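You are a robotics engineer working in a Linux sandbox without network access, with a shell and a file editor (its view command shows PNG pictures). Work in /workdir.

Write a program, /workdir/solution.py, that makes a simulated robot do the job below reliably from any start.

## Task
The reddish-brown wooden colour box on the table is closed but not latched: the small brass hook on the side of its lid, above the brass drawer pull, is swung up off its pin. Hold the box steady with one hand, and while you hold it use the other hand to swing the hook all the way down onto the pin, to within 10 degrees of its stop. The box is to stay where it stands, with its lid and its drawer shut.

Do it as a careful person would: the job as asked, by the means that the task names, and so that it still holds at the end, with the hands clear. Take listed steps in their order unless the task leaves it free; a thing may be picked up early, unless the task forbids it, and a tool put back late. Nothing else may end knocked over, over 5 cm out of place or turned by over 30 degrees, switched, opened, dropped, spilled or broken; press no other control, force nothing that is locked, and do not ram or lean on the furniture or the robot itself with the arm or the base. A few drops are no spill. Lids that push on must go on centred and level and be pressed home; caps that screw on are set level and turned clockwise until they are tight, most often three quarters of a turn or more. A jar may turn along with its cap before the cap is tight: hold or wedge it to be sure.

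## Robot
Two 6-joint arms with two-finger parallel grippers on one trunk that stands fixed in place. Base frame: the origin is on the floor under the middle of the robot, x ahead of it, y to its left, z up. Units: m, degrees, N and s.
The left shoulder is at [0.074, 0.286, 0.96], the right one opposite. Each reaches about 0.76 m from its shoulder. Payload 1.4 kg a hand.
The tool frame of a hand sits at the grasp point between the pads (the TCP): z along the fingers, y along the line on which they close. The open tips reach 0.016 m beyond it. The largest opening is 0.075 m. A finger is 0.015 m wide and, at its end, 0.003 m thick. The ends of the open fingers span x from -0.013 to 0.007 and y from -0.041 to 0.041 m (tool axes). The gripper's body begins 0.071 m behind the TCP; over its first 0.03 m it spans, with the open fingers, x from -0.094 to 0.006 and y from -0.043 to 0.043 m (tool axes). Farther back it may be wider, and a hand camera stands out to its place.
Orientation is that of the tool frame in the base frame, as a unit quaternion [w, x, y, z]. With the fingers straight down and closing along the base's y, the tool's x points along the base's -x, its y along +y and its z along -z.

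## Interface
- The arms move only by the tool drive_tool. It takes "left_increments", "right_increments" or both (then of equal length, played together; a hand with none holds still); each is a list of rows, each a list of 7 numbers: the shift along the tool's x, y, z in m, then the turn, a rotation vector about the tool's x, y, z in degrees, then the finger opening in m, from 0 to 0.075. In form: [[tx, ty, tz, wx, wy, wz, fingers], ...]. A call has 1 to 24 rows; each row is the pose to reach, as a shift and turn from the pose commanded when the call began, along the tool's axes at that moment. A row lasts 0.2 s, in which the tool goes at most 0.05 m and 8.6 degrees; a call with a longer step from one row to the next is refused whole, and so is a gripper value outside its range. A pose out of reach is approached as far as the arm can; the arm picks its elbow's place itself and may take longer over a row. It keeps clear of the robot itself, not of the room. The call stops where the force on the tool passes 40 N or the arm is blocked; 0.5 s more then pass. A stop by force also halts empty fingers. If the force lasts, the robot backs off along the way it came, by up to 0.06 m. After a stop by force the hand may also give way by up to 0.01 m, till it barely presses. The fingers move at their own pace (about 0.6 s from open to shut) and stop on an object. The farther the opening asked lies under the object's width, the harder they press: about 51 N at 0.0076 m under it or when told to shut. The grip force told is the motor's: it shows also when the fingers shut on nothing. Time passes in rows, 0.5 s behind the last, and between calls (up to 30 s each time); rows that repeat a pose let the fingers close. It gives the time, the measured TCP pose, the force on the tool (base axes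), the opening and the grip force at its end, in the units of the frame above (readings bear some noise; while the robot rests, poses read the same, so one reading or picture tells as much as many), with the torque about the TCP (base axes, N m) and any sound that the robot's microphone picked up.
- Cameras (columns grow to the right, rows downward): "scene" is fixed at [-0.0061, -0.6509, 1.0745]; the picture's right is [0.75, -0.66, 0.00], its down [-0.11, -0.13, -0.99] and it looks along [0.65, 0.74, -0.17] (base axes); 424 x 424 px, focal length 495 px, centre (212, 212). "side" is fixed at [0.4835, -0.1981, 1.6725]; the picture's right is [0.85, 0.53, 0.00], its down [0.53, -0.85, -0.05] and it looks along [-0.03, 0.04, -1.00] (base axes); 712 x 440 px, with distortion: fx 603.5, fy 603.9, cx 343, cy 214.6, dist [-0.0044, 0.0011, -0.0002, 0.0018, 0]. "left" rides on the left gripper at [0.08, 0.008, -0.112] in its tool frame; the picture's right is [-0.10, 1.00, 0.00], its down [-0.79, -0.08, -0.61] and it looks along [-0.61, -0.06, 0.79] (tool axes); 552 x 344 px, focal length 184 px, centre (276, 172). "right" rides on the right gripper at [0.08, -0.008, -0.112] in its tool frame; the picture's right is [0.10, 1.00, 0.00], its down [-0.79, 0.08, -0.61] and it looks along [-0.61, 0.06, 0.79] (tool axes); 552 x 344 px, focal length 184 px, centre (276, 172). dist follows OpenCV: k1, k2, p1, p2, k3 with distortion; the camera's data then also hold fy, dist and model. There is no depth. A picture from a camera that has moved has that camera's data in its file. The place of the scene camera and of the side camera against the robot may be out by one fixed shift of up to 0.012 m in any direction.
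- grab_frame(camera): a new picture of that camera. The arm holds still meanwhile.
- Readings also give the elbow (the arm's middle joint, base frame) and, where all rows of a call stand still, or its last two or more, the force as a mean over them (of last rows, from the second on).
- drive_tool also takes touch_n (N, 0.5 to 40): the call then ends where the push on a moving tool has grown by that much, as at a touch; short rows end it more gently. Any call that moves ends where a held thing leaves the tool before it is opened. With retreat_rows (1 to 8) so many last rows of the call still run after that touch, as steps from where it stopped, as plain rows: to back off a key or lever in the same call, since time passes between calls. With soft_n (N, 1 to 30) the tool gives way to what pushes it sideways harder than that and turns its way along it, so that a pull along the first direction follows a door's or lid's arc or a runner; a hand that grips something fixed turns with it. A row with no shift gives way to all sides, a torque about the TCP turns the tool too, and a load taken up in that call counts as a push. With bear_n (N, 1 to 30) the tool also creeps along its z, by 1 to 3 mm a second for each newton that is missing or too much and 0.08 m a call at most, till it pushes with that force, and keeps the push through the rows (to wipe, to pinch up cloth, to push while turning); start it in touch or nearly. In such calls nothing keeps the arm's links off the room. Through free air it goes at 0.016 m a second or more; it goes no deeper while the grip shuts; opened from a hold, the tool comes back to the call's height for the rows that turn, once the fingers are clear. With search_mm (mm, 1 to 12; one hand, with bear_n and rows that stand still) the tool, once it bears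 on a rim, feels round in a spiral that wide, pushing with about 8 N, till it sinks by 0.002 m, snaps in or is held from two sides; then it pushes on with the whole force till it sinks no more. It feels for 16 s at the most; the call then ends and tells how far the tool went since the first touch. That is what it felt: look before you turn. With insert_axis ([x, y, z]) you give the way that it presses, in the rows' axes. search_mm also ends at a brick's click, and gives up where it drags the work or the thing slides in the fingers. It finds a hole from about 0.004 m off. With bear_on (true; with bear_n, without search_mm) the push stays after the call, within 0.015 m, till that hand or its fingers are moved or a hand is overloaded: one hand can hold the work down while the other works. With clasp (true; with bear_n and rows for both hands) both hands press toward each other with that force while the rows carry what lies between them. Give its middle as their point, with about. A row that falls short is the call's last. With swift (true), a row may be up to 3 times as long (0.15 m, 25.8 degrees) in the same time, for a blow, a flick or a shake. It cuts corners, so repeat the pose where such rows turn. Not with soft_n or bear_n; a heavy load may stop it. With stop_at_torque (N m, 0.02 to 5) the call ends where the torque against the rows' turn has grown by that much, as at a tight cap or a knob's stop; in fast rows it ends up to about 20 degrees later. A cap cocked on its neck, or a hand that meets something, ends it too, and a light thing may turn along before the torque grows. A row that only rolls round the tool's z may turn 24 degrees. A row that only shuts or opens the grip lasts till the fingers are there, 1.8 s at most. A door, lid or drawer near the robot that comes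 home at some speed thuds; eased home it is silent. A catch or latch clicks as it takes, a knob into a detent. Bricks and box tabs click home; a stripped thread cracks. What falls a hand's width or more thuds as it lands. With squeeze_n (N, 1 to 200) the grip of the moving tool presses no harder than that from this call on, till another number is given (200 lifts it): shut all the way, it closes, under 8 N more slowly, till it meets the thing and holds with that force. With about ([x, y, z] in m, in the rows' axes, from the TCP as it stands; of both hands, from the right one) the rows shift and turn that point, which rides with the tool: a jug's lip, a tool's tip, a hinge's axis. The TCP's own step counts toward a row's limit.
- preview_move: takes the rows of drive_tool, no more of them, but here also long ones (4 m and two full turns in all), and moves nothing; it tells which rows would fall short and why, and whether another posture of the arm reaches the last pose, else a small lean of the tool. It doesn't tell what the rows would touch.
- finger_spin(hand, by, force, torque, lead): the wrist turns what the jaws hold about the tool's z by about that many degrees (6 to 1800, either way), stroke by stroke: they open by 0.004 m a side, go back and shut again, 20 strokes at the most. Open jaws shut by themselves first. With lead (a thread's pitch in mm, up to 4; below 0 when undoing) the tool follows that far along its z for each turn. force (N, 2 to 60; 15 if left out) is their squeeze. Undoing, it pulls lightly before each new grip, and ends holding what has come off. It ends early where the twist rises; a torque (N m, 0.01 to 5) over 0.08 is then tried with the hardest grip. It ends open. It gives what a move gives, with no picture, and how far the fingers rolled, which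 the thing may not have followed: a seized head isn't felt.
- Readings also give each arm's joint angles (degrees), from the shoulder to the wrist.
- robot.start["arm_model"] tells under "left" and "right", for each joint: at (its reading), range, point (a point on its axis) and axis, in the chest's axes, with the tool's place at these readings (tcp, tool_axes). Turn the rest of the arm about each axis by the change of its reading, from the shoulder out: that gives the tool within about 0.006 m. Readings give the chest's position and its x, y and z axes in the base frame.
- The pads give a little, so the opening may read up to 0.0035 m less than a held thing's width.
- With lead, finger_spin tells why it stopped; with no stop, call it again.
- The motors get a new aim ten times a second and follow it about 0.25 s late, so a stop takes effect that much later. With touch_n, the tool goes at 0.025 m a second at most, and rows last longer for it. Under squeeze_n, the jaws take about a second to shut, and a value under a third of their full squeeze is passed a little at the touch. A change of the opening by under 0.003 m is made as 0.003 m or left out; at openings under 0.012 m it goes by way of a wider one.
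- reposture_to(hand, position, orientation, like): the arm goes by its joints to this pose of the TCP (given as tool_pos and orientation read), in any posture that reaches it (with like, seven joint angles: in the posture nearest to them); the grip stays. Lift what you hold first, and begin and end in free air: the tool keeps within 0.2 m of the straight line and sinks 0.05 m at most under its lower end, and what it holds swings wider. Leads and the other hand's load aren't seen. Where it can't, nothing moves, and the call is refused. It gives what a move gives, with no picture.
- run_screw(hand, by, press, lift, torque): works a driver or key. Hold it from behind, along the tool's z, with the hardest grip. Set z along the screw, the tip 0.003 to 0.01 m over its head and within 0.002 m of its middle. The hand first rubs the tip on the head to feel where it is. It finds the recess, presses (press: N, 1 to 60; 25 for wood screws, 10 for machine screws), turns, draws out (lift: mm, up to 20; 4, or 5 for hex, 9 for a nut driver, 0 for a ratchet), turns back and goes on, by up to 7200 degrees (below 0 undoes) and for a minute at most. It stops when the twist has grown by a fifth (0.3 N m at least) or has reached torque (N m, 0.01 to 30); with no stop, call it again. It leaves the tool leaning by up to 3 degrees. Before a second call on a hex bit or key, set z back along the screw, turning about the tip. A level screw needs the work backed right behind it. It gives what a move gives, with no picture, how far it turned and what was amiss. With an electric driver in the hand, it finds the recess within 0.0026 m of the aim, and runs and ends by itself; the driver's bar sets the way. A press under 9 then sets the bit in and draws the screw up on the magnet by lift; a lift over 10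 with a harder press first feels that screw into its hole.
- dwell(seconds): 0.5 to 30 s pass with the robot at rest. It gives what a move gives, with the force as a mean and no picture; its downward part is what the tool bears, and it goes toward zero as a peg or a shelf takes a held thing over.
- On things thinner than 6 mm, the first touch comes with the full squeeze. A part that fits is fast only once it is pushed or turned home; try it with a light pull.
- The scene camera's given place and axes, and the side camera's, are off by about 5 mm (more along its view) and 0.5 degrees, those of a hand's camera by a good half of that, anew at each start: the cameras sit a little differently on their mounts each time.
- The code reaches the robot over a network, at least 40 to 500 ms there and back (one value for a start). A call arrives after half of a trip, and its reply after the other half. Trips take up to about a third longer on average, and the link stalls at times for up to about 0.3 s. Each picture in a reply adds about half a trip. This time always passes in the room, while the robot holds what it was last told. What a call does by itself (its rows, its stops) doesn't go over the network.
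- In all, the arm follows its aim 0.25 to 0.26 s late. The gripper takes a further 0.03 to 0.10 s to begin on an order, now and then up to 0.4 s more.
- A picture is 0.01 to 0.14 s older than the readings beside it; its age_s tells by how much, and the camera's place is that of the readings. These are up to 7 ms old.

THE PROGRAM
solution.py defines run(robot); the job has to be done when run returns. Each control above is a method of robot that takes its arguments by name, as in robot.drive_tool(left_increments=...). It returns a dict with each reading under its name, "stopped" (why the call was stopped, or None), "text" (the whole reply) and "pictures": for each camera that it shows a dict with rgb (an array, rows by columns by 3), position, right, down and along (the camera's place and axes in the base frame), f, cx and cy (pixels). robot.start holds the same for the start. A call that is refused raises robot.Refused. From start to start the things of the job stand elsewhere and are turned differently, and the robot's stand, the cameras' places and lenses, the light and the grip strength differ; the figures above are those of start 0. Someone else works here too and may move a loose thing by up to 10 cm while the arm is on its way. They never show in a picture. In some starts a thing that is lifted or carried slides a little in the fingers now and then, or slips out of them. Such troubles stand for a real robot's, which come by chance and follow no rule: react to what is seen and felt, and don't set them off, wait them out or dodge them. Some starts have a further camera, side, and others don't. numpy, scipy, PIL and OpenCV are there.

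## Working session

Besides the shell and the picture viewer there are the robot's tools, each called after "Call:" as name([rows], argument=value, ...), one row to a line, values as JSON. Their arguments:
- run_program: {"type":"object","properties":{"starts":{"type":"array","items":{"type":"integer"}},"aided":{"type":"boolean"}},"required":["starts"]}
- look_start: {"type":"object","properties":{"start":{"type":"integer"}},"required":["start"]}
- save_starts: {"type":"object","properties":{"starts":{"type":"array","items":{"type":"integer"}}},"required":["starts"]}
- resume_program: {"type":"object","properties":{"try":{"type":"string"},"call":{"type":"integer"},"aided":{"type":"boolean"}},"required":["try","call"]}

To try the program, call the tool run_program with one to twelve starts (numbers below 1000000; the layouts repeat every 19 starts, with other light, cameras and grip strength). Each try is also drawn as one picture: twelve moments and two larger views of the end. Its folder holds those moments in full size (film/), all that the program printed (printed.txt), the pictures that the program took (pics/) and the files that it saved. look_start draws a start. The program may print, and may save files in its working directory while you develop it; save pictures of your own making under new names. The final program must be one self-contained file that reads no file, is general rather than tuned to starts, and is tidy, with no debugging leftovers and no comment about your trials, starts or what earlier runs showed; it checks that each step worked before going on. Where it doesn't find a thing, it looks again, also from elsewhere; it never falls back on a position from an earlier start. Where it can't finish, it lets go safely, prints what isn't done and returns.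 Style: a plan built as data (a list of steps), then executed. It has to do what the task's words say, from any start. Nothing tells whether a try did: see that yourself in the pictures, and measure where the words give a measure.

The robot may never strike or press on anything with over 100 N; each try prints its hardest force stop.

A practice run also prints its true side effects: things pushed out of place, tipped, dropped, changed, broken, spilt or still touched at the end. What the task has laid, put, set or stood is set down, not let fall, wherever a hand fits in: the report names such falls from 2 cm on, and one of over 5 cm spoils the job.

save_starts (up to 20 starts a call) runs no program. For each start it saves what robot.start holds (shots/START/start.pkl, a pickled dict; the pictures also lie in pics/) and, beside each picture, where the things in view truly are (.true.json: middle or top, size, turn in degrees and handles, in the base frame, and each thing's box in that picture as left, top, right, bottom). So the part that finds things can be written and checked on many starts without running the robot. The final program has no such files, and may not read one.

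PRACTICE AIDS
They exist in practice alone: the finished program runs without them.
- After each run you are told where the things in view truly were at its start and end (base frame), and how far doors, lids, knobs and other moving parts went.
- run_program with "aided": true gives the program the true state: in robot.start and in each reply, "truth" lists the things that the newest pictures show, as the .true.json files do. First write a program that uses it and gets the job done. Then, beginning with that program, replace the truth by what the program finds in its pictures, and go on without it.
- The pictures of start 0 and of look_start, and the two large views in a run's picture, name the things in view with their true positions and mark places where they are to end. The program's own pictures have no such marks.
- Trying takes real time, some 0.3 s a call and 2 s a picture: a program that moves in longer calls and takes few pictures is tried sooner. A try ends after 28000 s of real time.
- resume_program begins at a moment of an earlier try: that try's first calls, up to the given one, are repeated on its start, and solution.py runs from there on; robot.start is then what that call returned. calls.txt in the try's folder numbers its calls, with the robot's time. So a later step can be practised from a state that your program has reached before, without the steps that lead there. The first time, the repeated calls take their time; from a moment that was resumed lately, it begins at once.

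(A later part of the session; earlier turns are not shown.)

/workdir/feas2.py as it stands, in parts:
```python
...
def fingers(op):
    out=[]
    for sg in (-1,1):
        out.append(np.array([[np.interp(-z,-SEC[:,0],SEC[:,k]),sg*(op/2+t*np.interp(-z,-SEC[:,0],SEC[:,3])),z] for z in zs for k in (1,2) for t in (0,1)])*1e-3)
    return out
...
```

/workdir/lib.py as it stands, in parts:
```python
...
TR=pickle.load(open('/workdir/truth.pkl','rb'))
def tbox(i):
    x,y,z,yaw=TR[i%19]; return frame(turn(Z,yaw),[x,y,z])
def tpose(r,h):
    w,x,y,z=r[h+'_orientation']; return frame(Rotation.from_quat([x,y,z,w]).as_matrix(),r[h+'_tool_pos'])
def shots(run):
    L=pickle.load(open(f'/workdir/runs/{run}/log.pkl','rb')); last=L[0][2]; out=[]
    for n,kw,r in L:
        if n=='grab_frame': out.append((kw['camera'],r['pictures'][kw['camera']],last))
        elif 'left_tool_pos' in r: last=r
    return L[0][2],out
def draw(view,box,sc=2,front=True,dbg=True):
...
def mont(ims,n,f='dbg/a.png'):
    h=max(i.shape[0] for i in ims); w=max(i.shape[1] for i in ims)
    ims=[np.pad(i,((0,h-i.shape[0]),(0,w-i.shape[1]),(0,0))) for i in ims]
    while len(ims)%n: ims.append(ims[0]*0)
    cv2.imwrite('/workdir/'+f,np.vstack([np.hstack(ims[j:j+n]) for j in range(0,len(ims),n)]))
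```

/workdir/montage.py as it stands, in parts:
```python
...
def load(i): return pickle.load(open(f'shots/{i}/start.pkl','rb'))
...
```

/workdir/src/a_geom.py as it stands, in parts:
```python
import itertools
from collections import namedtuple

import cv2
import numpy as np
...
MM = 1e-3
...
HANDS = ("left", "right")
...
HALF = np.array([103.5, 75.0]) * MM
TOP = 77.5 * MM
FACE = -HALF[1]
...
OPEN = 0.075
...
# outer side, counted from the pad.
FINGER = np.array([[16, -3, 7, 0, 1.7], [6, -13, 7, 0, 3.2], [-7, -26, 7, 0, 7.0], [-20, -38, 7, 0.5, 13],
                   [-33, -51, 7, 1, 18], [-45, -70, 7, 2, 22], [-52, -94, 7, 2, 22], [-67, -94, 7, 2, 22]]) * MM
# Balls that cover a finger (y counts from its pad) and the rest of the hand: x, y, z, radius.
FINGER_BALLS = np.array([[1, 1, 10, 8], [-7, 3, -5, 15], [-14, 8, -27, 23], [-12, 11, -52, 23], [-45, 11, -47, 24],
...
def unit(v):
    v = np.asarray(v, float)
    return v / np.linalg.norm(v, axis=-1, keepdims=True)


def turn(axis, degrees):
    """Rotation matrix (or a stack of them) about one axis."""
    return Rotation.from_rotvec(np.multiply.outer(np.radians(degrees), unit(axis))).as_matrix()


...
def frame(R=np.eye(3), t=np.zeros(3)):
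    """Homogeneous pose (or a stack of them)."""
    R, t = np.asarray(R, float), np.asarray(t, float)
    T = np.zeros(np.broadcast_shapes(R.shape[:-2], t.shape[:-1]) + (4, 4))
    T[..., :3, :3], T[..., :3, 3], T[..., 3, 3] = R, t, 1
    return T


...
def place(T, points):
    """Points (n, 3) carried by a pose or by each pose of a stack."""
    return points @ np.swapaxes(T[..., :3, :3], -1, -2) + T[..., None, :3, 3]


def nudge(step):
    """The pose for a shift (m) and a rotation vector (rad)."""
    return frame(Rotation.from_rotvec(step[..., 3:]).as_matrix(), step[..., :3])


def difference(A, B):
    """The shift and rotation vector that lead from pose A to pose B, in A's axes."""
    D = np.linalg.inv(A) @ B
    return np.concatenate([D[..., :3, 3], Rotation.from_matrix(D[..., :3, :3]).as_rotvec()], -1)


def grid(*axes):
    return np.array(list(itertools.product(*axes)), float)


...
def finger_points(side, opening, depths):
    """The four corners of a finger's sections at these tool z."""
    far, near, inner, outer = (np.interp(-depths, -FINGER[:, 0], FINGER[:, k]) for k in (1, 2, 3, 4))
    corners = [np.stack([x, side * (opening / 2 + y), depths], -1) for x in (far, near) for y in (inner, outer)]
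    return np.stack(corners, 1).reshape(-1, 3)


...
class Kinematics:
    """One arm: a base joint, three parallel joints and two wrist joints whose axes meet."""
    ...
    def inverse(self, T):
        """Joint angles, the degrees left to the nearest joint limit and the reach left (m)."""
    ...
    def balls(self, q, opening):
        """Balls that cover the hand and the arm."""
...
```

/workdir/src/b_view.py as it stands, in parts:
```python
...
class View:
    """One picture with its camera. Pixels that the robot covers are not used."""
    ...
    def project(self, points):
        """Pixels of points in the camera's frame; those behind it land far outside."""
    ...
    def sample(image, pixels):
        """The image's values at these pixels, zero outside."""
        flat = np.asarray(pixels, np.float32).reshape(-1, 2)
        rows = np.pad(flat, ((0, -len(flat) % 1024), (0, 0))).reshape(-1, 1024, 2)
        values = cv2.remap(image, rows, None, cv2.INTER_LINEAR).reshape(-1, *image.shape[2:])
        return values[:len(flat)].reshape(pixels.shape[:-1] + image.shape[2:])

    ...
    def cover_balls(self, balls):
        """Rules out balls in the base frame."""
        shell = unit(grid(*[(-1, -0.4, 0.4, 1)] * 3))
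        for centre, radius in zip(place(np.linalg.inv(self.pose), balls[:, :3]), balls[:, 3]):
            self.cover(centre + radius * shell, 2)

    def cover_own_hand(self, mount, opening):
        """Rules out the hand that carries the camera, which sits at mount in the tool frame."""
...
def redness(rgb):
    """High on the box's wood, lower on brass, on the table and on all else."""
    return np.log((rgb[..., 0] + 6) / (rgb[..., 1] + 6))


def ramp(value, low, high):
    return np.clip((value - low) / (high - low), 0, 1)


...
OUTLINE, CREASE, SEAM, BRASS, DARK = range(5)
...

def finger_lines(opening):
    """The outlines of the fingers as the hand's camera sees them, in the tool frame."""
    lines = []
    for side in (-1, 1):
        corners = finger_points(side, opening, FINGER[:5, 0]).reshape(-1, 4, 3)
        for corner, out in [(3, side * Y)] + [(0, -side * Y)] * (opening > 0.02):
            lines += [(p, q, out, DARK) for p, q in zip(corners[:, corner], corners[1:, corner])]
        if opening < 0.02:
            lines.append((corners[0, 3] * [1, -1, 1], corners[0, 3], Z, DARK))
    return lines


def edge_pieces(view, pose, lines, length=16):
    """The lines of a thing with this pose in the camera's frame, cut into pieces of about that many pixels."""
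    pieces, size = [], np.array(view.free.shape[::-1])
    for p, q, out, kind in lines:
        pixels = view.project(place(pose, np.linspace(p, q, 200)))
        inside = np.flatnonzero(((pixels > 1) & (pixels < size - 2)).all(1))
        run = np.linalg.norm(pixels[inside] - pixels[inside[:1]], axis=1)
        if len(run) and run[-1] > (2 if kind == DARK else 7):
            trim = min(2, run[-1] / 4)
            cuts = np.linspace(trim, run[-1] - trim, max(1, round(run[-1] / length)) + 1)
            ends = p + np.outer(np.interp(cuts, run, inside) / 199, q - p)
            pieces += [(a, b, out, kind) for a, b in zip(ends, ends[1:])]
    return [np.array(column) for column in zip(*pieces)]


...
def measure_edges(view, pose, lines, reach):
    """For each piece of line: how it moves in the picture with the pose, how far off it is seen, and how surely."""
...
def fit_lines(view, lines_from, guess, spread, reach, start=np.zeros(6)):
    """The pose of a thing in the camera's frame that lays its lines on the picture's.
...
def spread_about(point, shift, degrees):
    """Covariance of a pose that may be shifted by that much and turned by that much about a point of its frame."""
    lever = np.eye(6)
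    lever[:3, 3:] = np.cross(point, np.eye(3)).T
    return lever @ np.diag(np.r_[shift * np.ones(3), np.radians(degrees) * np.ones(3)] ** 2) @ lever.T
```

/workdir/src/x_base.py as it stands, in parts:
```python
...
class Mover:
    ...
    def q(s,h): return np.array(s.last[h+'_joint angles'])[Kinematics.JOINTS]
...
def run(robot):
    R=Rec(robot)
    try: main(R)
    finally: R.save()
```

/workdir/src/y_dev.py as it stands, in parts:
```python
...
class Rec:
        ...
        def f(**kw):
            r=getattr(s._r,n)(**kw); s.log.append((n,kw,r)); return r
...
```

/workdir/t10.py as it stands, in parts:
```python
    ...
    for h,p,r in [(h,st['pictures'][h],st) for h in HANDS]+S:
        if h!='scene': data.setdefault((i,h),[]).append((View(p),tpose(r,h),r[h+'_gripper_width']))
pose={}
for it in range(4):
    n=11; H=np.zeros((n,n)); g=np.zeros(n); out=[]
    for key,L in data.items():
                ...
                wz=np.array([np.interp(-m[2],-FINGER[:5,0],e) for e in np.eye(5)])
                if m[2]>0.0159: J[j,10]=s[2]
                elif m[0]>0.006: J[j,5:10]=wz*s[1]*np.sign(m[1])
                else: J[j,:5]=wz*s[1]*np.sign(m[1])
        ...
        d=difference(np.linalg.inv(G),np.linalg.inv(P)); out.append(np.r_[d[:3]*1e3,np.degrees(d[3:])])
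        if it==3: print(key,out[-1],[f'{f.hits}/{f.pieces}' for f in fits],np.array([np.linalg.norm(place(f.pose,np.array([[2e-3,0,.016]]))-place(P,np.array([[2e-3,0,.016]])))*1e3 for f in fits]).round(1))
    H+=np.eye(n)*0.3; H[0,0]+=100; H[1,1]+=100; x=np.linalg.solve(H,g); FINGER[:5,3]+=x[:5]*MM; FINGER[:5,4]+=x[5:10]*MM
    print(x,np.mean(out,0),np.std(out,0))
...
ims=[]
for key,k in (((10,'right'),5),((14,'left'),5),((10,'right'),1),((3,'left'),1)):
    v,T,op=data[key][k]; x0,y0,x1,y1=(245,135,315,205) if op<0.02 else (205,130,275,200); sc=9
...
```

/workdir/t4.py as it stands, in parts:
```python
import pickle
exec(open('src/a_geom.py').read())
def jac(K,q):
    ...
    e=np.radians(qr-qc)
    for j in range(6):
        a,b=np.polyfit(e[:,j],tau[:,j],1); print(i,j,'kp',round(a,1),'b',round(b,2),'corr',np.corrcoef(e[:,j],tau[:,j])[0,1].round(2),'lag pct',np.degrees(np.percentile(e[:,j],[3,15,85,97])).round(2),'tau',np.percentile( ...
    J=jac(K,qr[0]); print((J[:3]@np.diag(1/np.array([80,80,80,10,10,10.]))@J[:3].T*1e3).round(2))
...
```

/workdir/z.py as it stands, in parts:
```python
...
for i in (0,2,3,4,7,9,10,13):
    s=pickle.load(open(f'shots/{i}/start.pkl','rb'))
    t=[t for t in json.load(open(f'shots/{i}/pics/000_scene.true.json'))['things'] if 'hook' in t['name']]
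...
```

View /workdir/dbg/a.png

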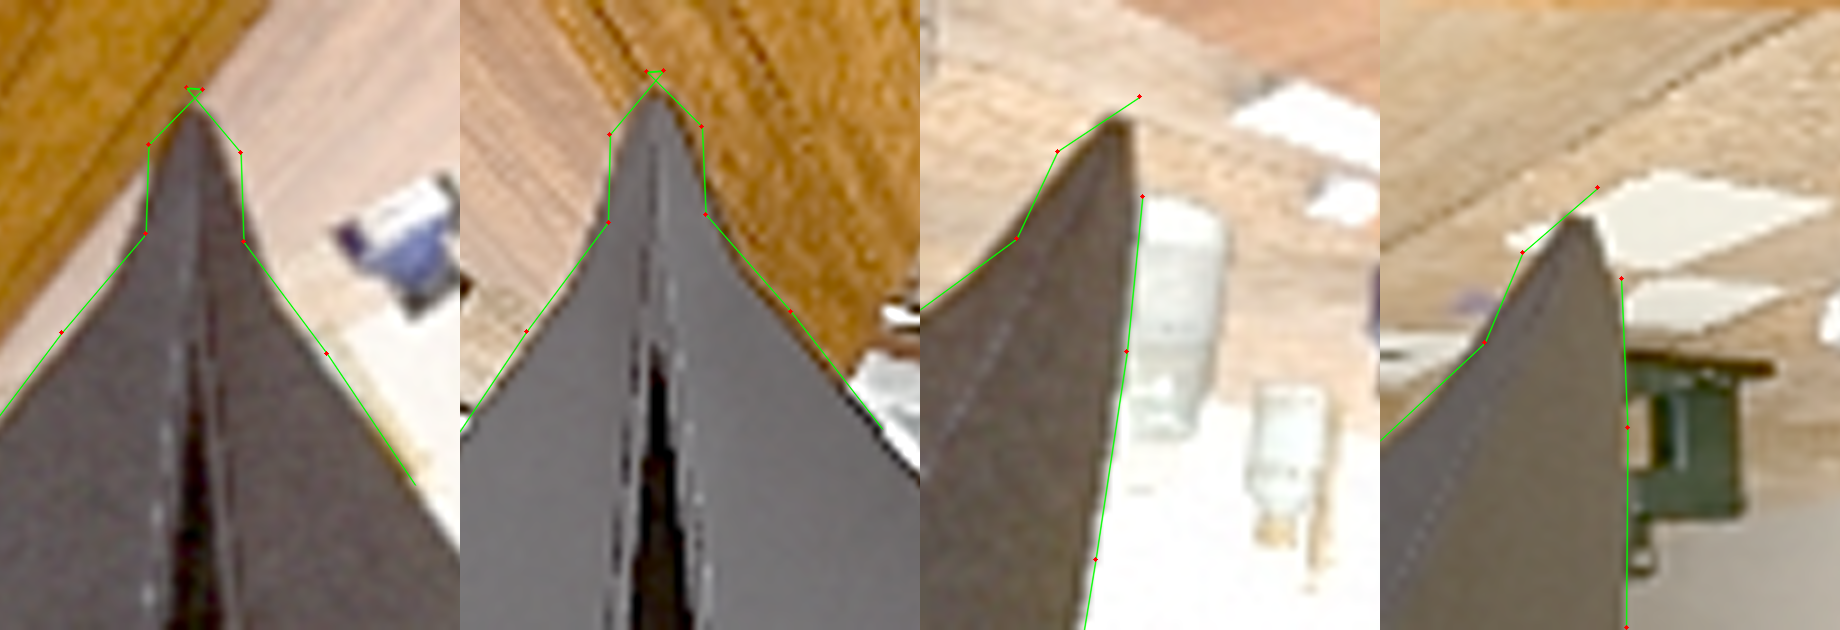

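```bash
cd /workdir; python - <<'E'
s=open('src/b_view.py').read()
s=s.replace('''def edge_pieces(view, pose, lines, length=16):
    """The lines of a thing with this pose in the camera's frame, cut into pieces of about that many pixels."""''','''def edge_pieces(view, pose, lines):
    """The lines of a thing with this pose in the camera's frame, cut into short pieces."""''')
s=s.replace('''        if len(run) and run[-1] > (2 if kind == DARK else 7):
            trim = min(2, run[-1] / 4)
            cuts = np.linspace(trim, run[-1] - trim, max(1, round(run[-1] / length)) + 1)''','''        length, trim = (5, 0.3) if kind == DARK else (16, 2)
        if len(run) and run[-1] > 0.4 * length:
            cuts = np.linspace(trim, run[-1] - trim, max(1, round(run[-1] / length)) + 1)''')
open('src/b_view.py','w').write(s)
s=open('src/a_geom.py').read()
s=s.replace('''[[16, -3, 7, 0, 1.7], [6, -13, 7, 0, 3.2], [-7, -26, 7, 0, 7.0], [-20, -38, 7, 0.5, 13],
                   [-33, -51, 7, 1, 18],''','''[[16, -3, 4.5, 0, 1.2], [6, -13, 7, 0, 2.6], [-7, -26, 7, 0.5, 4.8], [-20, -38, 7, 1.3, 9.3],
                   [-33, -51, 7, 2.3, 14.2],''')
open('src/a_geom.py','w').write(s)
s=open('t10.py').read()
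s=s.replace("n=11;","n=11;").replace("range(4):\n    n","range(6):\n    n").replace("if it==3:","if it==9:")
s=s.replace("if m[2]>0.0159: J[j,10]=s[2]\n                elif m[0]>0.006: J[j,5:10]=wz*s[1]*np.sign(m[1])","if m[2]>0.0159: J[j,10]=s[0]\n                elif m[0]>0.002: J[j,5:10]=wz*s[1]*np.sign(m[1]); J[j,10]=s[0]*wz[0]")
s=s.replace("H[0,0]+=100; H[1,1]+=100; ","").replace("FINGER[:5,4]+=x[5:10]*MM","FINGER[:5,4]+=x[5:10]*MM; FINGER[0,2]+=x[10]*MM")
open('t10.py','w').write(s)
E
python t10.py
```

```text
[-0.56 -0.63 -0.32 -0.24 -0.2   0.61  0.35  0.35  0.15  0.73  1.47] [-0.51  0.16  1.65  0.05 -0.06  0.05] [2.06 1.89 3.03 0.07 0.22 0.11]
[-0.31 -0.21 -0.15 -0.14 -0.13 -0.2   0.26  0.09  0.34  0.51  0.53] [-0.57 -0.68  3.4   0.13 -0.05  0.04] [2.05 1.85 3.05 0.09 0.19 0.15]
[-0.19 -0.14 -0.11 -0.11 -0.11 -0.17  0.16  0.12  0.36  0.37  0.46] [-0.6  -1.29  4.3   0.14 -0.03  0.04] [2.04 1.83 3.04 0.12 0.16 0.16]
[-0.11 -0.09 -0.07 -0.07 -0.08 -0.11  0.11  0.12  0.28  0.24  0.33] [-0.62 -1.82  4.96  0.13 -0.03  0.04] [2.04 1.82 3.02 0.13 0.15 0.17]
[-0.05 -0.04 -0.04 -0.04 -0.05 -0.03  0.06  0.07  0.16  0.11  0.17] [-0.63 -2.19  5.4   0.13 -0.02  0.04] [2.04 1.81 3.01 0.13 0.14 0.18]
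[-0.03 -0.03 -0.03 -0.02 -0.03 -0.04  0.04  0.04  0.09  0.07  0.11] [-0.64 -2.37  5.63  0.13 -0.02  0.04] [2.04 1.81 3.01 0.14 0.14 0.18]
[[ 16.    -3.     7.57  -1.27   1.26]
 [  6.   -13.     7.    -1.14   3.58]
 [ -7.   -26.     7.    -0.23   5.6 ]
 [-20.   -38.     7.     0.66  10.7 ]
 [-33.   -51.     7.     1.7   16.23]
 [-45.   -70.     7.     2.    22.  ]
 [-52.   -94.     7.     2.    22.  ]
 [-67.   -94.     7.     2.    22.  ]]
```

View /workdir/dbg/a.png

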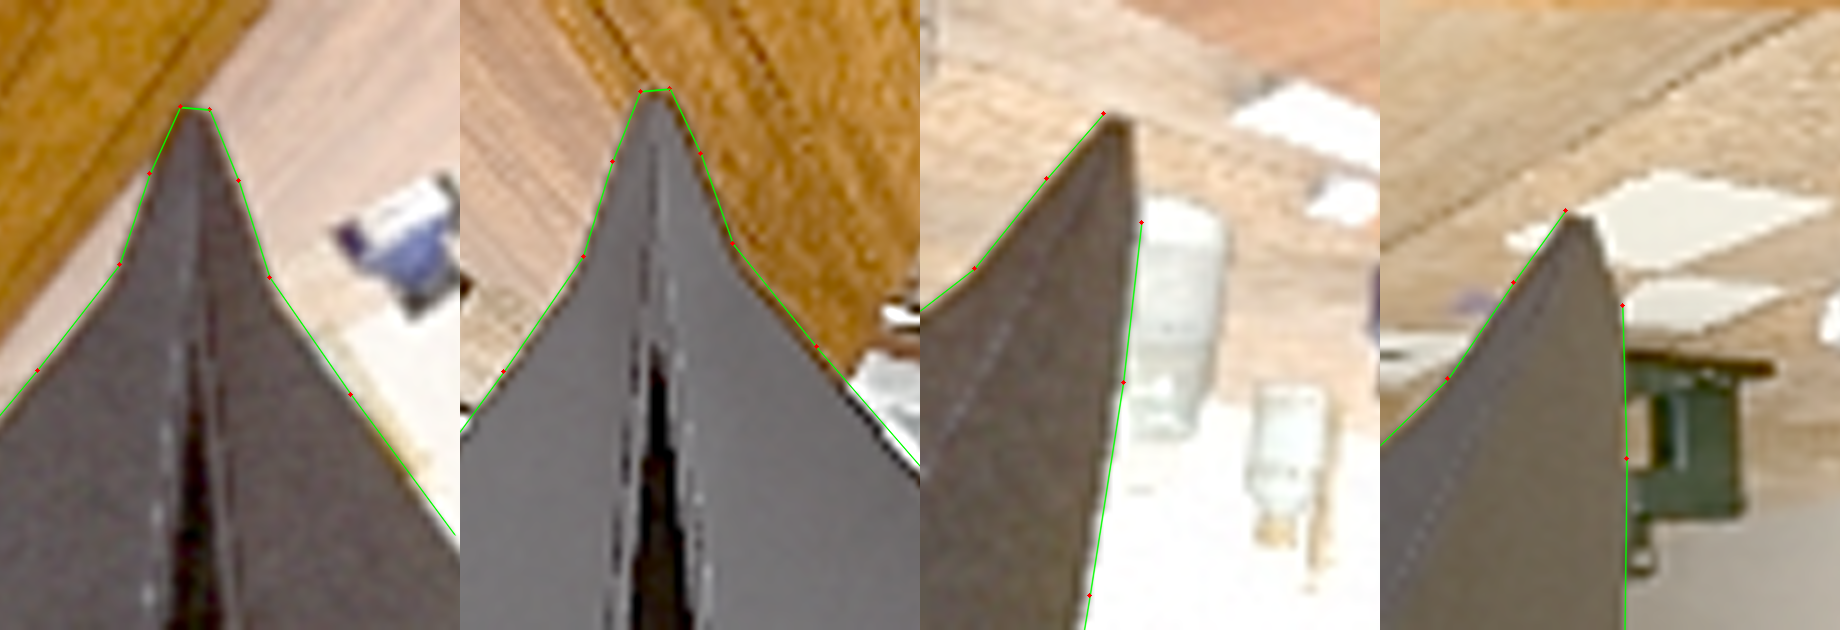

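```bash
cd /workdir; python - <<'E'
s=open('src/b_view.py').read()
i=s.index('def finger_lines'); j=s.index('def edge_pieces')
s=s[:i]+'''def finger_lines(opening):
    """The outlines of the open fingers as the hand's camera sees them, in the tool frame."""
    lines = []
    for side in (-1, 1):
        corners = finger_points(side, opening, FINGER[:5, 0]).reshape(-1, 4, 3)
        for edge, out in ((corners[:, 3], side * Y), (corners[:, 0], -side * Y), (corners[0, 2:], Z)):
            lines += [(p, q, out, DARK) for p, q in zip(edge, edge[1:])]
    return lines


'''+s[j:]
open('src/b_view.py','w').write(s)
s=open('src/a_geom.py').read()
s=s.replace("[[16, -3, 4.5, 0, 1.2], [6, -13, 7, 0, 2.6]","[[16, -3, 4.8, 0, 2.0], [6, -13, 7, 0, 3.2]")
open('src/a_geom.py','w').write(s)
s=open('t10.py').read()
s=s.replace("if h!='scene': data","if h!='scene' and r[h+'_gripper_width']>0.07: data").replace("(((10,'right'),5),((14,'left'),5),","(((10,'right'),3),((14,'left'),3),").replace("if it==9","if it==5 and key[0]<5")
open('t10.py','w').write(s)
E
python t10.py
```

```text
[0.28 0.22 0.51 0.58 0.64 1.34 0.88 1.37 1.23 1.84 1.1 ] [-0.61  0.29  1.59  0.12 -0.03  0.04] [2.03 1.88 3.02 0.07 0.11 0.12]
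[-0.    0.09  0.15  0.17  0.19 -0.29  0.65  0.57  0.79  0.94  0.79] [-0.62 -0.49 -0.03  0.11 -0.03  0.04] [2.06 1.89 3.11 0.1  0.1  0.16]
[-0.12 -0.07 -0.04 -0.03 -0.04 -0.23  0.3   0.3   0.55  0.56  0.65] [-0.63 -1.16 -0.39  0.07 -0.03  0.04] [2.07 1.89 3.12 0.11 0.09 0.17]
[-0.13 -0.1  -0.08 -0.07 -0.09 -0.24  0.17  0.2   0.41  0.36  0.5 ] [-0.64 -1.79 -0.01  0.05 -0.03  0.04] [2.08 1.9  3.11 0.12 0.09 0.18]
[-0.1  -0.09 -0.07 -0.07 -0.08 -0.18  0.09  0.13  0.25  0.2   0.33] [-0.65 -2.3   0.51  0.04 -0.02  0.04] [2.09 1.91 3.11 0.12 0.09 0.19]
(0, 'left') [-3.46 -5.29  0.22  0.1  -0.13  0.  ] ['57/63', '63/65'] [0.2 0.2]
(0, 'right') [-3.37  0.91  5.34 -0.12 -0.03  0.09] ['53/66', '61/66', '38/66', '64/66'] [0.2 0.1 0.1 0.2]
(2, 'left') [-0.45 -4.9   0.17  0.05 -0.27 -0.25] ['46/63', '54/63'] [0.4 0.3]
(2, 'right') [ 1.75 -3.45 -2.16 -0.01  0.09  0.04] ['41/61', '57/61', '58/61', '53/61'] [0.4 0.  0.  0.2]
(3, 'left') [ 0.35 -3.   -2.21 -0.02 -0.06 -0.07] ['38/60', '54/61'] [0.1 0.1]
(3, 'right') [ 4.85 -1.51  4.38  0.1   0.18  0.12] ['34/66', '60/67', '57/66', '61/66'] [0.4 0.6 0.7 0.3]
(4, 'left') [-0.7  -2.    4.32  0.15  0.01  0.36] ['42/67', '66/67'] [0.1 0.2]
(4, 'right') [-1.43 -0.26  5.27 -0.24  0.05  0.07] ['49/67', '59/67', '51/67', '60/67'] [0.3 0.1 0.2 0.2]
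[-0.05 -0.05 -0.04 -0.03 -0.05 -0.11  0.06  0.09  0.16  0.13  0.2 ] [-0.66 -2.64  0.93  0.03 -0.02  0.04] [2.09 1.92 3.1  0.12 0.1  0.19]
[[ 16.    -3.     8.37  -0.12   2.29]
 [  6.   -13.     7.     0.01   5.35]
 [ -7.   -26.     7.     0.94   7.46]
 [-20.   -38.     7.     1.84  12.69]
 [-33.   -51.     7.     2.88  18.23]
 [-45.   -70.     7.     2.    22.  ]
 [-52.   -94.     7.     2.    22.  ]
 [-67.   -94.     7.     2.    22.  ]]
```

View /workdir/dbg/a.png

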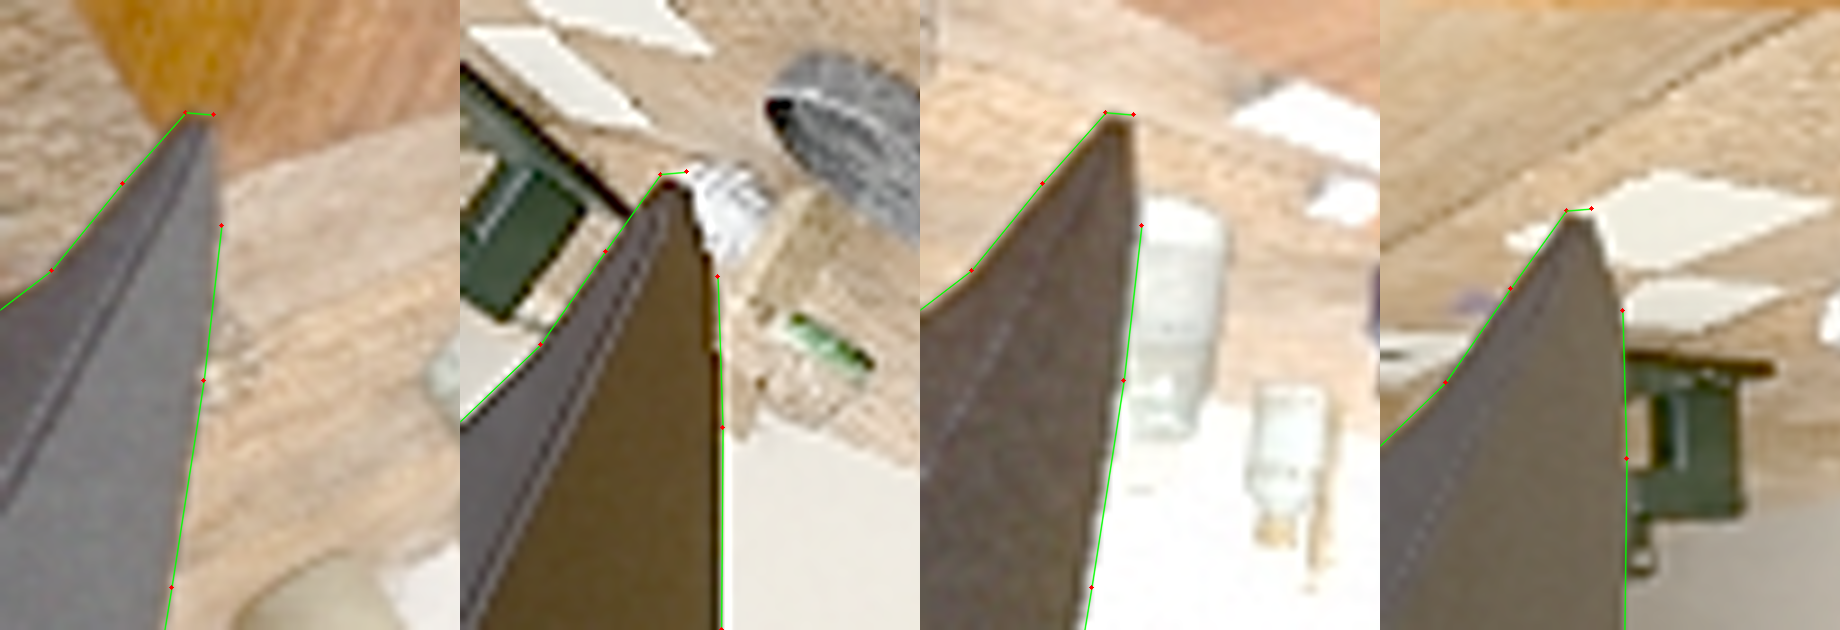

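```bash
cd /workdir; cat > t10.py <<'E'
from lib import *
data={}
for i in (0,2,3,4,5,7,8,10,11,12,14,16):
    st,S=shots(f'005_start{i}')
    for h,p,r in [(h,st['pictures'][h],st) for h in HANDS]+S:
        if h!='scene' and r[h+'_gripper_width']>0.07: data.setdefault((i,h),[]).append((View(p),tpose(r,h),r[h+'_gripper_width']))
for it in range(7):
    n=11; H=np.zeros((n,n)); g=np.zeros(n); out=[]; Gs=[]; hits=0
    for key,L in data.items():
        v,T,op=L[0]; G=np.linalg.inv(v.pose)@T; cam=np.linalg.inv(G)[:3,3]
        Sp=spread_about(cam,0.0035,0.3); F=np.linalg.inv(Sp)
        fits=[fit_lines(v,lambda e:finger_lines(op),G,Sp,5) for v,T,op in L]; hits+=sum(f.hits for f in fits)
        I=sum(f.information for f in fits)+F; P=G@nudge(np.linalg.solve(I,sum(f.information@difference(G,f.pose) for f in fits)))
        out.append(difference(np.linalg.inv(G),np.linalg.inv(P))); Gs.append(G)
    out=np.array(out); m=out.mean(0); print(hits,np.r_[m[:3]*1e3,np.degrees(m[3:])]); m[3:]=0
    for (key,L),G,d in zip(data.items(),Gs,out):
        P=np.linalg.inv(np.linalg.inv(G)@nudge(d-m))
        for v,T,op in L:
            slope,seen,trust=measure_edges(v,P,finger_lines(op),1.5); c,nn,mid,kk=DEBUG[:4]; J=np.zeros((len(mid),n))
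            for j,(mm,s) in enumerate(zip(mid,slope[:,:3]*MM)):
                wz=np.array([np.interp(-mm[2],-FINGER[:5,0],e) for e in np.eye(5)])
                if mm[2]>0.01599: J[j,10]=s[0]
                elif mm[0]>0.002: J[j,5:10]=wz*s[1]*np.sign(mm[1]); J[j,10]=s[0]*wz[0]
                else: J[j,:5]=wz*s[1]*np.sign(mm[1])
            w=trust/(0.5**2+seen**2); H+=(J.T*w)@J; g+=J.T@(w*seen)
    x=np.linalg.solve(H+np.eye(n),g); FINGER[:5,3]+=x[:5]*MM; FINGER[:5,4]+=x[5:10]*MM; FINGER[0,2]+=x[10]*MM
print(FINGER[:5]*1e3)
E
python t10.py
```

```text
3454 [-0.64  0.22  1.6   0.09 -0.02  0.03]
3462 [-0.64 -0.11  1.63  0.08 -0.02  0.03]
3466 [-0.64 -0.18  1.67  0.09 -0.02  0.03]
3471 [-0.64 -0.24  1.72  0.09 -0.02  0.03]
3477 [-0.64 -0.29  1.78  0.09 -0.02  0.03]
3483 [-0.64 -0.32  1.83  0.09 -0.02  0.03]
3486 [-0.64 -0.35  1.88  0.09 -0.02  0.03]
[[ 16.    -3.     5.37  -0.15   2.66]
 [  6.   -13.     7.    -0.3    3.58]
 [ -7.   -26.     7.     0.51   5.35]
 [-20.   -38.     7.     1.32   9.52]
 [-33.   -51.     7.     2.49  15.08]]
```

```bash
cd /workdir; python - <<'E'
s=open('src/a_geom.py').read()
i=s.index('FINGER = np.array'); j=s.index('# Balls that cover a finger')
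s=s[:i]+'''FINGER = np.array([[16, -3, 5, 0.2, 2.8], [6, -13, 7, 0.2, 3.8], [-7, -26, 7, 0.9, 5.6], [-20, -38, 7, 1.7, 9.7],
                   [-33, -51, 7, 2.8, 15.2], [-45, -70, 7, 3, 22], [-52, -94, 7, 3, 22], [-67, -94, 7, 3, 22]]) * MM
'''+s[j:]
open('src/a_geom.py','w').write(s)
E
sed -i 's/range(7)/range(1)/' t10.py; python t10.py
```

```text
3403 [-0.65  0.02  0.2   0.05 -0.02  0.03]
[[ 16.    -3.     5.15   0.22   2.63]
 [  6.   -13.     7.     0.24   3.79]
 [ -7.   -26.     7.     0.87   5.58]
 [-20.   -38.     7.     1.62   9.68]
 [-33.   -51.     7.     2.78  15.15]]
```

```bash
cd /workdir; cat > src/c_belief.py <<'E'


# ---------------------------------------------------------------- what is known
class Belief:
    """A Kalman filter over the box's place, the errors of the joint readings and those of the cameras' places."""
    BOX = slice(0, 4)
    JOINTS = {"left": slice(4, 10), "right": slice(10, 16)}
    CAMERA = {"left": slice(16, 22), "right": slice(22, 28), "scene": slice(28, 34), "side": slice(34, 40)}

    def __init__(self, kinematics):
        self.kinematics, self.x = kinematics, np.zeros(40)
        joints = [0.6, 0.8, 1.0, 2.2, 2.2, 2.8]
        carried = np.r_[0.002, 0.002, 0.003, np.radians([0.35] * 3)]
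        fixed = np.r_[0.008, 0.008, 0.012, np.radians([0.6] * 3)]
        self.P = np.diag(np.r_[0, 0, 0.01, 0, joints, joints, carried, carried, fixed, fixed] ** 2)
        self.x[2] = TABLE

    def box(self, x=None):
        x = self.x if x is None else x
        return frame(turn(Z, x[..., 3]), x[..., :3])

    def offset(self, hand):
        """True joint angles less those that are read."""
        return self.x[self.JOINTS[hand]]

    def put_box(self, x, y, yaw):
        """Forgets where the box stood, and takes this rough place instead."""
        k = [0, 1, 3]
        self.x[k], self.P[k, :], self.P[:, k] = (x, y, yaw), 0, 0
        self.P[k, k] = np.square([0.015, 0.015, 6])

    def turn_box_round(self):
        self.x[3] += 180

    def loosen(self, slot, by):
        self.P[slot, slot] += np.diag(np.square(by))

    def camera(self, view, x):
        """The true pose of a picture's camera."""
        pose = view.pose @ nudge(x[..., self.CAMERA[view.name]])
        if view.name in HANDS:
            forward = self.kinematics[view.name].forward
            true = forward(view.joints + x[..., self.JOINTS[view.name]])[0]
            pose = true @ np.linalg.inv(forward(view.joints)[0]) @ pose
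        return pose

    def box_in(self, view, x=None):
        x = self.x if x is None else x
        return np.linalg.inv(self.camera(view, x)) @ self.box(x)

    def tool_in(self, view, x=None):
        x = self.x if x is None else x
        return np.linalg.inv(view.mount @ nudge(x[..., self.CAMERA[view.name]]))

    def expect(self, model, view):
        """The pose that a model gives, and its slope with the state."""
        pose = model(view)
        return pose, difference(pose, model(view, self.x + 1e-5 * np.eye(40))).T / 1e-5

    def absorb(self, model, view, fit, slack):
        """Takes in a fitted pose; slack is the covariance of what the model leaves out."""
        information = np.linalg.solve(np.eye(6) + fit.information @ slack, fit.information)
        prior = self.x
        for _ in range(3):
            pose, H = self.expect(model, view)
            gain = self.P @ H.T @ np.linalg.solve(np.eye(6) + information @ H @ self.P @ H.T, information)
            self.x = prior + gain @ (difference(pose, fit.pose) + H @ (self.x - prior))
        self.P = self.P - gain @ H @ self.P
        self.P = (self.P + self.P.T) / 2

    def see_fingers(self, view):
        """Finds where a hand's camera sits from the outlines of its open fingers."""
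        pose, H = self.expect(self.tool_in, view)
        slack = spread_about(np.zeros(3), 0.0003, 0.1)
        fit = fit_lines(view, lambda eye: finger_lines(view.opening), pose, H @ self.P @ H.T + slack, 5)
        if fit.hits > 0.55 * fit.pieces:
            self.absorb(self.tool_in, view, fit, slack)

    def see_box(self, view, front_known):
        """Fits the box to a picture and takes the fit in if it is good. Gives the numbers of lines met and sought."""
        pose, H = self.expect(self.box_in, view)
        slack = spread_about(np.zeros(3), 0.0002, 0.1)
        spread = H @ self.P @ H.T + slack
        lines_from = partial(box_lines, front_known=front_known)
        slope = measure_edges(view, pose, lines_from(np.linalg.inv(pose)[:3, 3]), 1)[0]
        if len(slope) < 8:
            return 0, 0
        doubt = np.sqrt(np.mean(np.sum(slope @ spread * slope, 1)))
        best = fit_lines(view, lines_from, pose, spread, np.clip(1.5 * doubt, 2, 20))
        for start in np.random.default_rng(0).normal(size=(10, 6)) @ np.linalg.cholesky(spread).T:
            if best.hits > 0.75 * best.pieces and best.cost < 15:
                break
            other = fit_lines(view, lines_from, pose, spread, np.clip(doubt, 2, 10), start)
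            best = max(best, other, key=lambda fit: fit.hits - 0.25 * fit.pieces - 0.3 * fit.cost)
        LAST[:] = [best, doubt]
        if best.hits < max(8, 0.42 * best.pieces) or best.cost > 40:
            return 0, best.pieces
        self.absorb(self.box_in, view, best, slack)
        return best.hits, best.pieces

    def wood_score(self, view, boxes):
        """For each of these places of the box: how much redder the picture is inside its outline than just outside."""
        size = np.r_[HALF, TOP / 2]
        shell = grid((-1, -0.5, 0, 0.5, 1), (-1, 0, 1), (-1, 1))
        inner = shell * (size - 0.012) + TOP / 2 * Z
        outer = shell[abs(shell[:, :2]).max(1) == 1] * (size + [0.015, 0.015, 0]) + TOP / 2 * Z
        poses = np.linalg.inv(self.camera(view, self.x)) @ boxes
        eye = np.linalg.inv(poses)[:, None, :3, 3] - TOP / 2 * Z
        ends = [(sign * (size + 0.004) - eye) / (outer - TOP / 2 * Z - eye + 1e-9) for sign in (-1, 1)]
        beside = np.minimum(*ends).max(-1) > np.maximum(*ends).min(-1)
        smooth = cv2.GaussianBlur(view.rgb, (0, 0), 2)
        known = view.free * (smooth.min(-1) < 235) * (smooth.max(-1) > 25)
        wood = (ramp(redness(smooth), 0.35, 0.65) - 0.5) * known
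        inside, outside = (view.sample(wood, view.project(place(poses, p))) for p in (inner, outer))
        return inside.mean(1) - (np.maximum(outside, -0.3) * beside).sum(1) / (beside.sum(1) + 1)

    def likely_places(self, views, count=4):
        """The places (x, y, yaw) on the table that look most like the box."""
        def scores(places):
            boxes = frame(turn(Z, places[:, 2]), np.c_[places[:, :2], np.full(len(places), self.x[2])])
            return sum(self.wood_score(view, boxes) * (0.4 if view.name in HANDS else 1) for view in views)

        places = grid(np.arange(0.3, 1.0, 0.03), np.arange(-0.6, 0.61, 0.03), range(0, 180, 20))
        score, found = scores(places), []
        for _ in range(count):
            best = places[score.argmax()]
            near = np.linalg.norm(places[:, :2] - best[:2], axis=1) < 0.05
            score[near & (abs((places[:, 2] - best[2] + 90) % 180 - 90) < 30)] = -np.inf
            around = best + grid(range(-3, 4), range(-3, 4), range(-4, 5)) * [0.008, 0.008, 4]
            found.append(around[scores(around).argmax()])
        return found

    def pull_evidence(self, view):
        """Positive where a picture shows the drawer's pull on the side taken for the front, negative for the back."""
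        evidence = 0
        for sign in (1, -1):
            pose = self.box_in(view) @ frame(turn(Z, 90 - 90 * sign))
            eye = np.linalg.inv(pose)[:3, 3] - [0, FACE, PULL_HEIGHT]
            area = -unit(eye)[1] * (view.focal[0] * MM / np.linalg.norm(eye)) ** 2
            plate, wood = (view.project(place(pose, grid(xs, [0], (-5, -2, 1, 4)) * MM + [0, FACE, PULL_HEIGHT]))
                           for xs in ((-12, -10, -8, 8, 10, 12), (-50, -44, -38, 38, 44, 50)))
            if unit(eye)[1] < -0.3 and min(view.sample(view.free, p).min() for p in (plate, wood)) > 0.99:
                drop = np.subtract(*(np.median(redness(view.sample(view.rgb, p))) for p in (wood, plate)))
                evidence += sign * np.clip((drop - 0.17) / 0.12, -1, 1) * min(1, area / 0.1)
                LAST[:] = [sign, drop, area]
        return evidence
LAST=[]
E
python - <<'E'
s=open('/workdir/src/a_geom.py').read()
s=s.replace("from collections import namedtuple\n","from collections import namedtuple\nfrom functools import partial\n")
s=s.replace("PIVOT = ","PULL_HEIGHT = 13 * MM\nTABLE = 0.76  # usual height of a table; the pictures correct it\nPIVOT = ",1)
open('/workdir/src/a_geom.py','w').write(s)
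E
cat >> lib.py <<'E'
def mkview(bel,name,p,r):
    v=View(p); v.name=name; K=bel.kinematics; q={h:K[h].inverse(tpose(r,h))[0] for h in HANDS}
    if name in HANDS:
        v.joints=q[name]; v.mount=np.linalg.inv(tpose(r,name))@v.pose; v.opening=r[name+'_gripper_width']
        if v.opening>0.07: bel.see_fingers(v)
        v.cover_own_hand(np.linalg.inv(bel.tool_in(v)),v.opening)
    cam=bel.camera(v,bel.x)
    for h in HANDS:
        if h!=name:
            b=K[h].balls(q[h]+bel.offset(h),r[h+'_gripper_width']); b[:,:3]=place(v.pose@np.linalg.inv(cam),b[:,:3]); v.cover_balls(b)
    return v
E
cat > t11.py <<'E'
from lib import *
import copy,time
for i in range(19):
    st=pickle.load(open(f'shots/{i}/start.pkl','rb')); K={h:Kinematics(st,h) for h in HANDS}
    for cams in (('side','scene','left','right'),('scene','left','right')):
        t=time.time(); bel=Belief(K); V=[mkview(bel,n,st['pictures'][n],st) for n in cams]; out=[]
        for pl in bel.likely_places(V):
            b=copy.deepcopy(bel); b.put_box(*pl); r=[b.see_box(v,False) for v in V]; out.append((sum(x[0] for x in r),r,b,pl))
        n,r,b,pl=max(out,key=lambda o:o[0]); ev=[]
        for v in V:
            LAST[:]=[]; e=b.pull_evidence(v)
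            if LAST: ev.append('%s %.2f(%.2f,%.2f)'%(v.name[:2],e*(1 if abs((b.x[3]-TR[i][3]+180)%360-180)<90 else -1),*LAST[1:]))
        print(i,len(cams),[int(o[0]) for o in out],' '.join('%d/%d'%x for x in r),((b.x[:3]-TR[i][:3])*1e3).round(),round((b.x[3]-TR[i][3]+90)%180-90,1),ev,'%.1fs'%(time.time()-t))
E
python t11.py
```

```text
0 4 [99, 99, 0, 46] 46/47 53/55 0/0 0/0 [ 9.  5. -1.] -0.1 ['sc 1.00(0.37,0.38)'] 11.3s
0 3 [52, 0, 53, 53] 53/55 0/0 0/0 [ 3. -1.  2.] 0.2 ['sc 1.00(0.37,0.38)'] 5.5s
1 4 [80, 52, 87, 80] 28/30 51/62 8/9 0/0 [11. -4. -4.] -0.2 [] 7.6s
1 3 [11, 0, 39, 0] 39/68 0/8 0/0 [ 56. -15.  -3.] 89.3 ['sc -1.00(-0.01,0.51)'] 10.6s
2 4 [127, 0, 127, 69] 41/46 77/79 9/19 0/0 [ 4.  1. -1.] -0.4 ['sc 0.78(0.26,0.25)'] 12.3s
2 3 [87, 0, 38, 0] 77/79 10/19 0/0 [ 5. -7.  2.] -0.3 ['sc 0.77(0.26,0.25)'] 9.5s
3 4 [126, 126, 126, 74] 52/65 74/93 0/0 0/0 [ 6.  0. -4.] -0.3 ['sc 0.49(0.23,0.31)'] 5.4s
3 3 [74, 74, 0, 0] 74/93 0/0 0/0 [12.  2. -3.] -0.2 ['sc 0.49(0.23,0.31)'] 5.5s
4 4 [91, 24, 91, 91] 45/52 46/61 0/0 0/0 [ 7.  6. -5.] -0.1 ['sc 1.00(0.29,0.26)'] 6.5s
4 3 [46, 46, 24, 46] 46/61 0/0 0/0 [-4. -1. -3.] -0.1 ['sc 0.95(0.28,0.26)'] 5.6s
5 4 [86, 26, 0, 0] 47/61 39/48 0/0 0/0 [10.  1.  0.] -0.1 [] 10.3s
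5 3 [39, 27, 39, 0] 39/48 0/0 0/0 [4. 4. 2.] 0.0 [] 4.4s
6 4 [89, 89, 25, 89] 46/48 43/49 0/0 0/0 [12.  4. -3.] -0.0 [] 8.9s
6 3 [51, 43, 51, 25] 43/49 0/0 8/11 [11. -8.  2.] 0.2 [] 6.6s
7 4 [117, 117, 43, 0] 38/38 79/88 0/0 0/0 [-10.  -0.  -2.] -0.0 ['sc 0.23(0.20,0.42)'] 8.1s
7 3 [79, 0, 79, 0] 79/88 0/0 0/5 [-14.  -4.  -0.] 0.4 ['sc 0.25(0.20,0.42)'] 5.8s
8 4 [98, 33, 0, 98] 45/61 53/62 0/0 0/0 [-6.  0.  1.] -0.3 ['si 0.50(0.23,0.14)', 'ri -0.94(-0.05,0.09)'] 10.7s
8 3 [54, 33, 53, 0] 54/62 0/0 0/0 [-9. -4.  2.] -0.1 ['ri -0.95(-0.02,0.09)'] 4.8s
9 4 [91, 0, 39, 91] 39/54 52/69 0/0 0/0 [ 5. -8. -2.] -0.3 ['sc 1.00(0.30,0.28)'] 14.5s
9 3 [52, 0, 33, 0] 52/69 0/0 0/10 [ -2. -17.  -2.] -0.4 ['sc 1.00(0.30,0.28)'] 12.4s
10 4 [130, 62, 0, 130] 50/71 67/86 13/21 0/0 [6. 9. 2.] 0.5 ['sc 0.29(0.20,0.23)'] 16.8s
10 3 [81, 81, 0, 81] 67/86 14/21 0/0 [6. 7. 4.] 0.6 ['sc 0.31(0.21,0.23)'] 6.7s
11 4 [116, 116, 0, 0] 48/50 56/70 0/11 12/23 [ 8. -5. -2.] 0.2 [] 17.9s
11 3 [69, 0, 68, 68] 56/70 0/11 13/24 [6. 0. 1.] 0.2 [] 15.7s
12 4 [127, 0, 129, 69] 53/59 76/81 0/4 0/0 [-14.  -1.  -3.] 0.1 ['sc 1.00(0.43,0.47)'] 12.2s
12 3 [76, 76, 0, 32] 76/81 0/0 0/0 [-14. -15.  -2.] 0.5 ['sc 1.00(0.43,0.47)'] 8.1s
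13 4 [114, 115, 113, 47] 43/67 60/74 0/5 12/16 [ 2. -2. -1.] -0.1 [] 21.0s
13 3 [71, 18, 71, 0] 59/74 0/5 12/16 [-0.  0. -3.] -0.4 [] 10.3s
14 4 [113, 112, 47, 0] 46/60 67/87 0/9 0/10 [ 0. -6.  2.] 0.2 ['sc 1.00(0.32,0.53)'] 18.1s
14 3 [67, 67, 67, 0] 67/87 0/9 0/9 [ 4. -9.  2.] 0.4 ['sc 1.00(0.32,0.53)'] 12.2s
15 4 [82, 9, 0, 90] 39/39 43/52 0/0 8/13 [ 3. 10. -1.] 0.1 ['sc 1.00(0.33,0.19)', 'ri 0.94(0.30,0.09)'] 16.5s
15 3 [43, 43, 0, 43] 43/52 0/0 0/13 [9. 8. 2.] -0.2 ['sc 1.00(0.33,0.19)', 'ri -0.95(-0.02,0.09)'] 11.2s
16 4 [128, 39, 0, 0] 50/67 78/81 0/9 0/0 [ 7. -8. -2.] -0.5 ['sc 1.00(0.31,0.27)'] 21.5s
16 3 [79, 0, 79, 49] 79/81 0/9 0/0 [-4. -1. -1.] -0.9 ['sc 1.00(0.31,0.27)'] 8.0s
17 4 [92, 91, 0, 9] 50/52 34/51 0/0 8/15 [ 8. -3. -3.] -0.1 ['sc 1.00(0.35,0.23)'] 14.8s
17 3 [42, 0, 42, 42] 34/51 0/0 8/15 [ 3. -9. -2.] -0.3 ['sc 1.00(0.35,0.23)'] 11.7s
18 4 [94, 94, 95, 94] 46/62 39/57 0/0 10/21 [-3.  1. -0.] 0.1 ['ri 0.94(0.30,0.09)'] 20.7s
18 3 [49, 0, 0, 48] 39/57 0/0 10/20 [-4. -4.  1.] -0.0 ['ri 0.95(0.30,0.09)'] 13.2s
```

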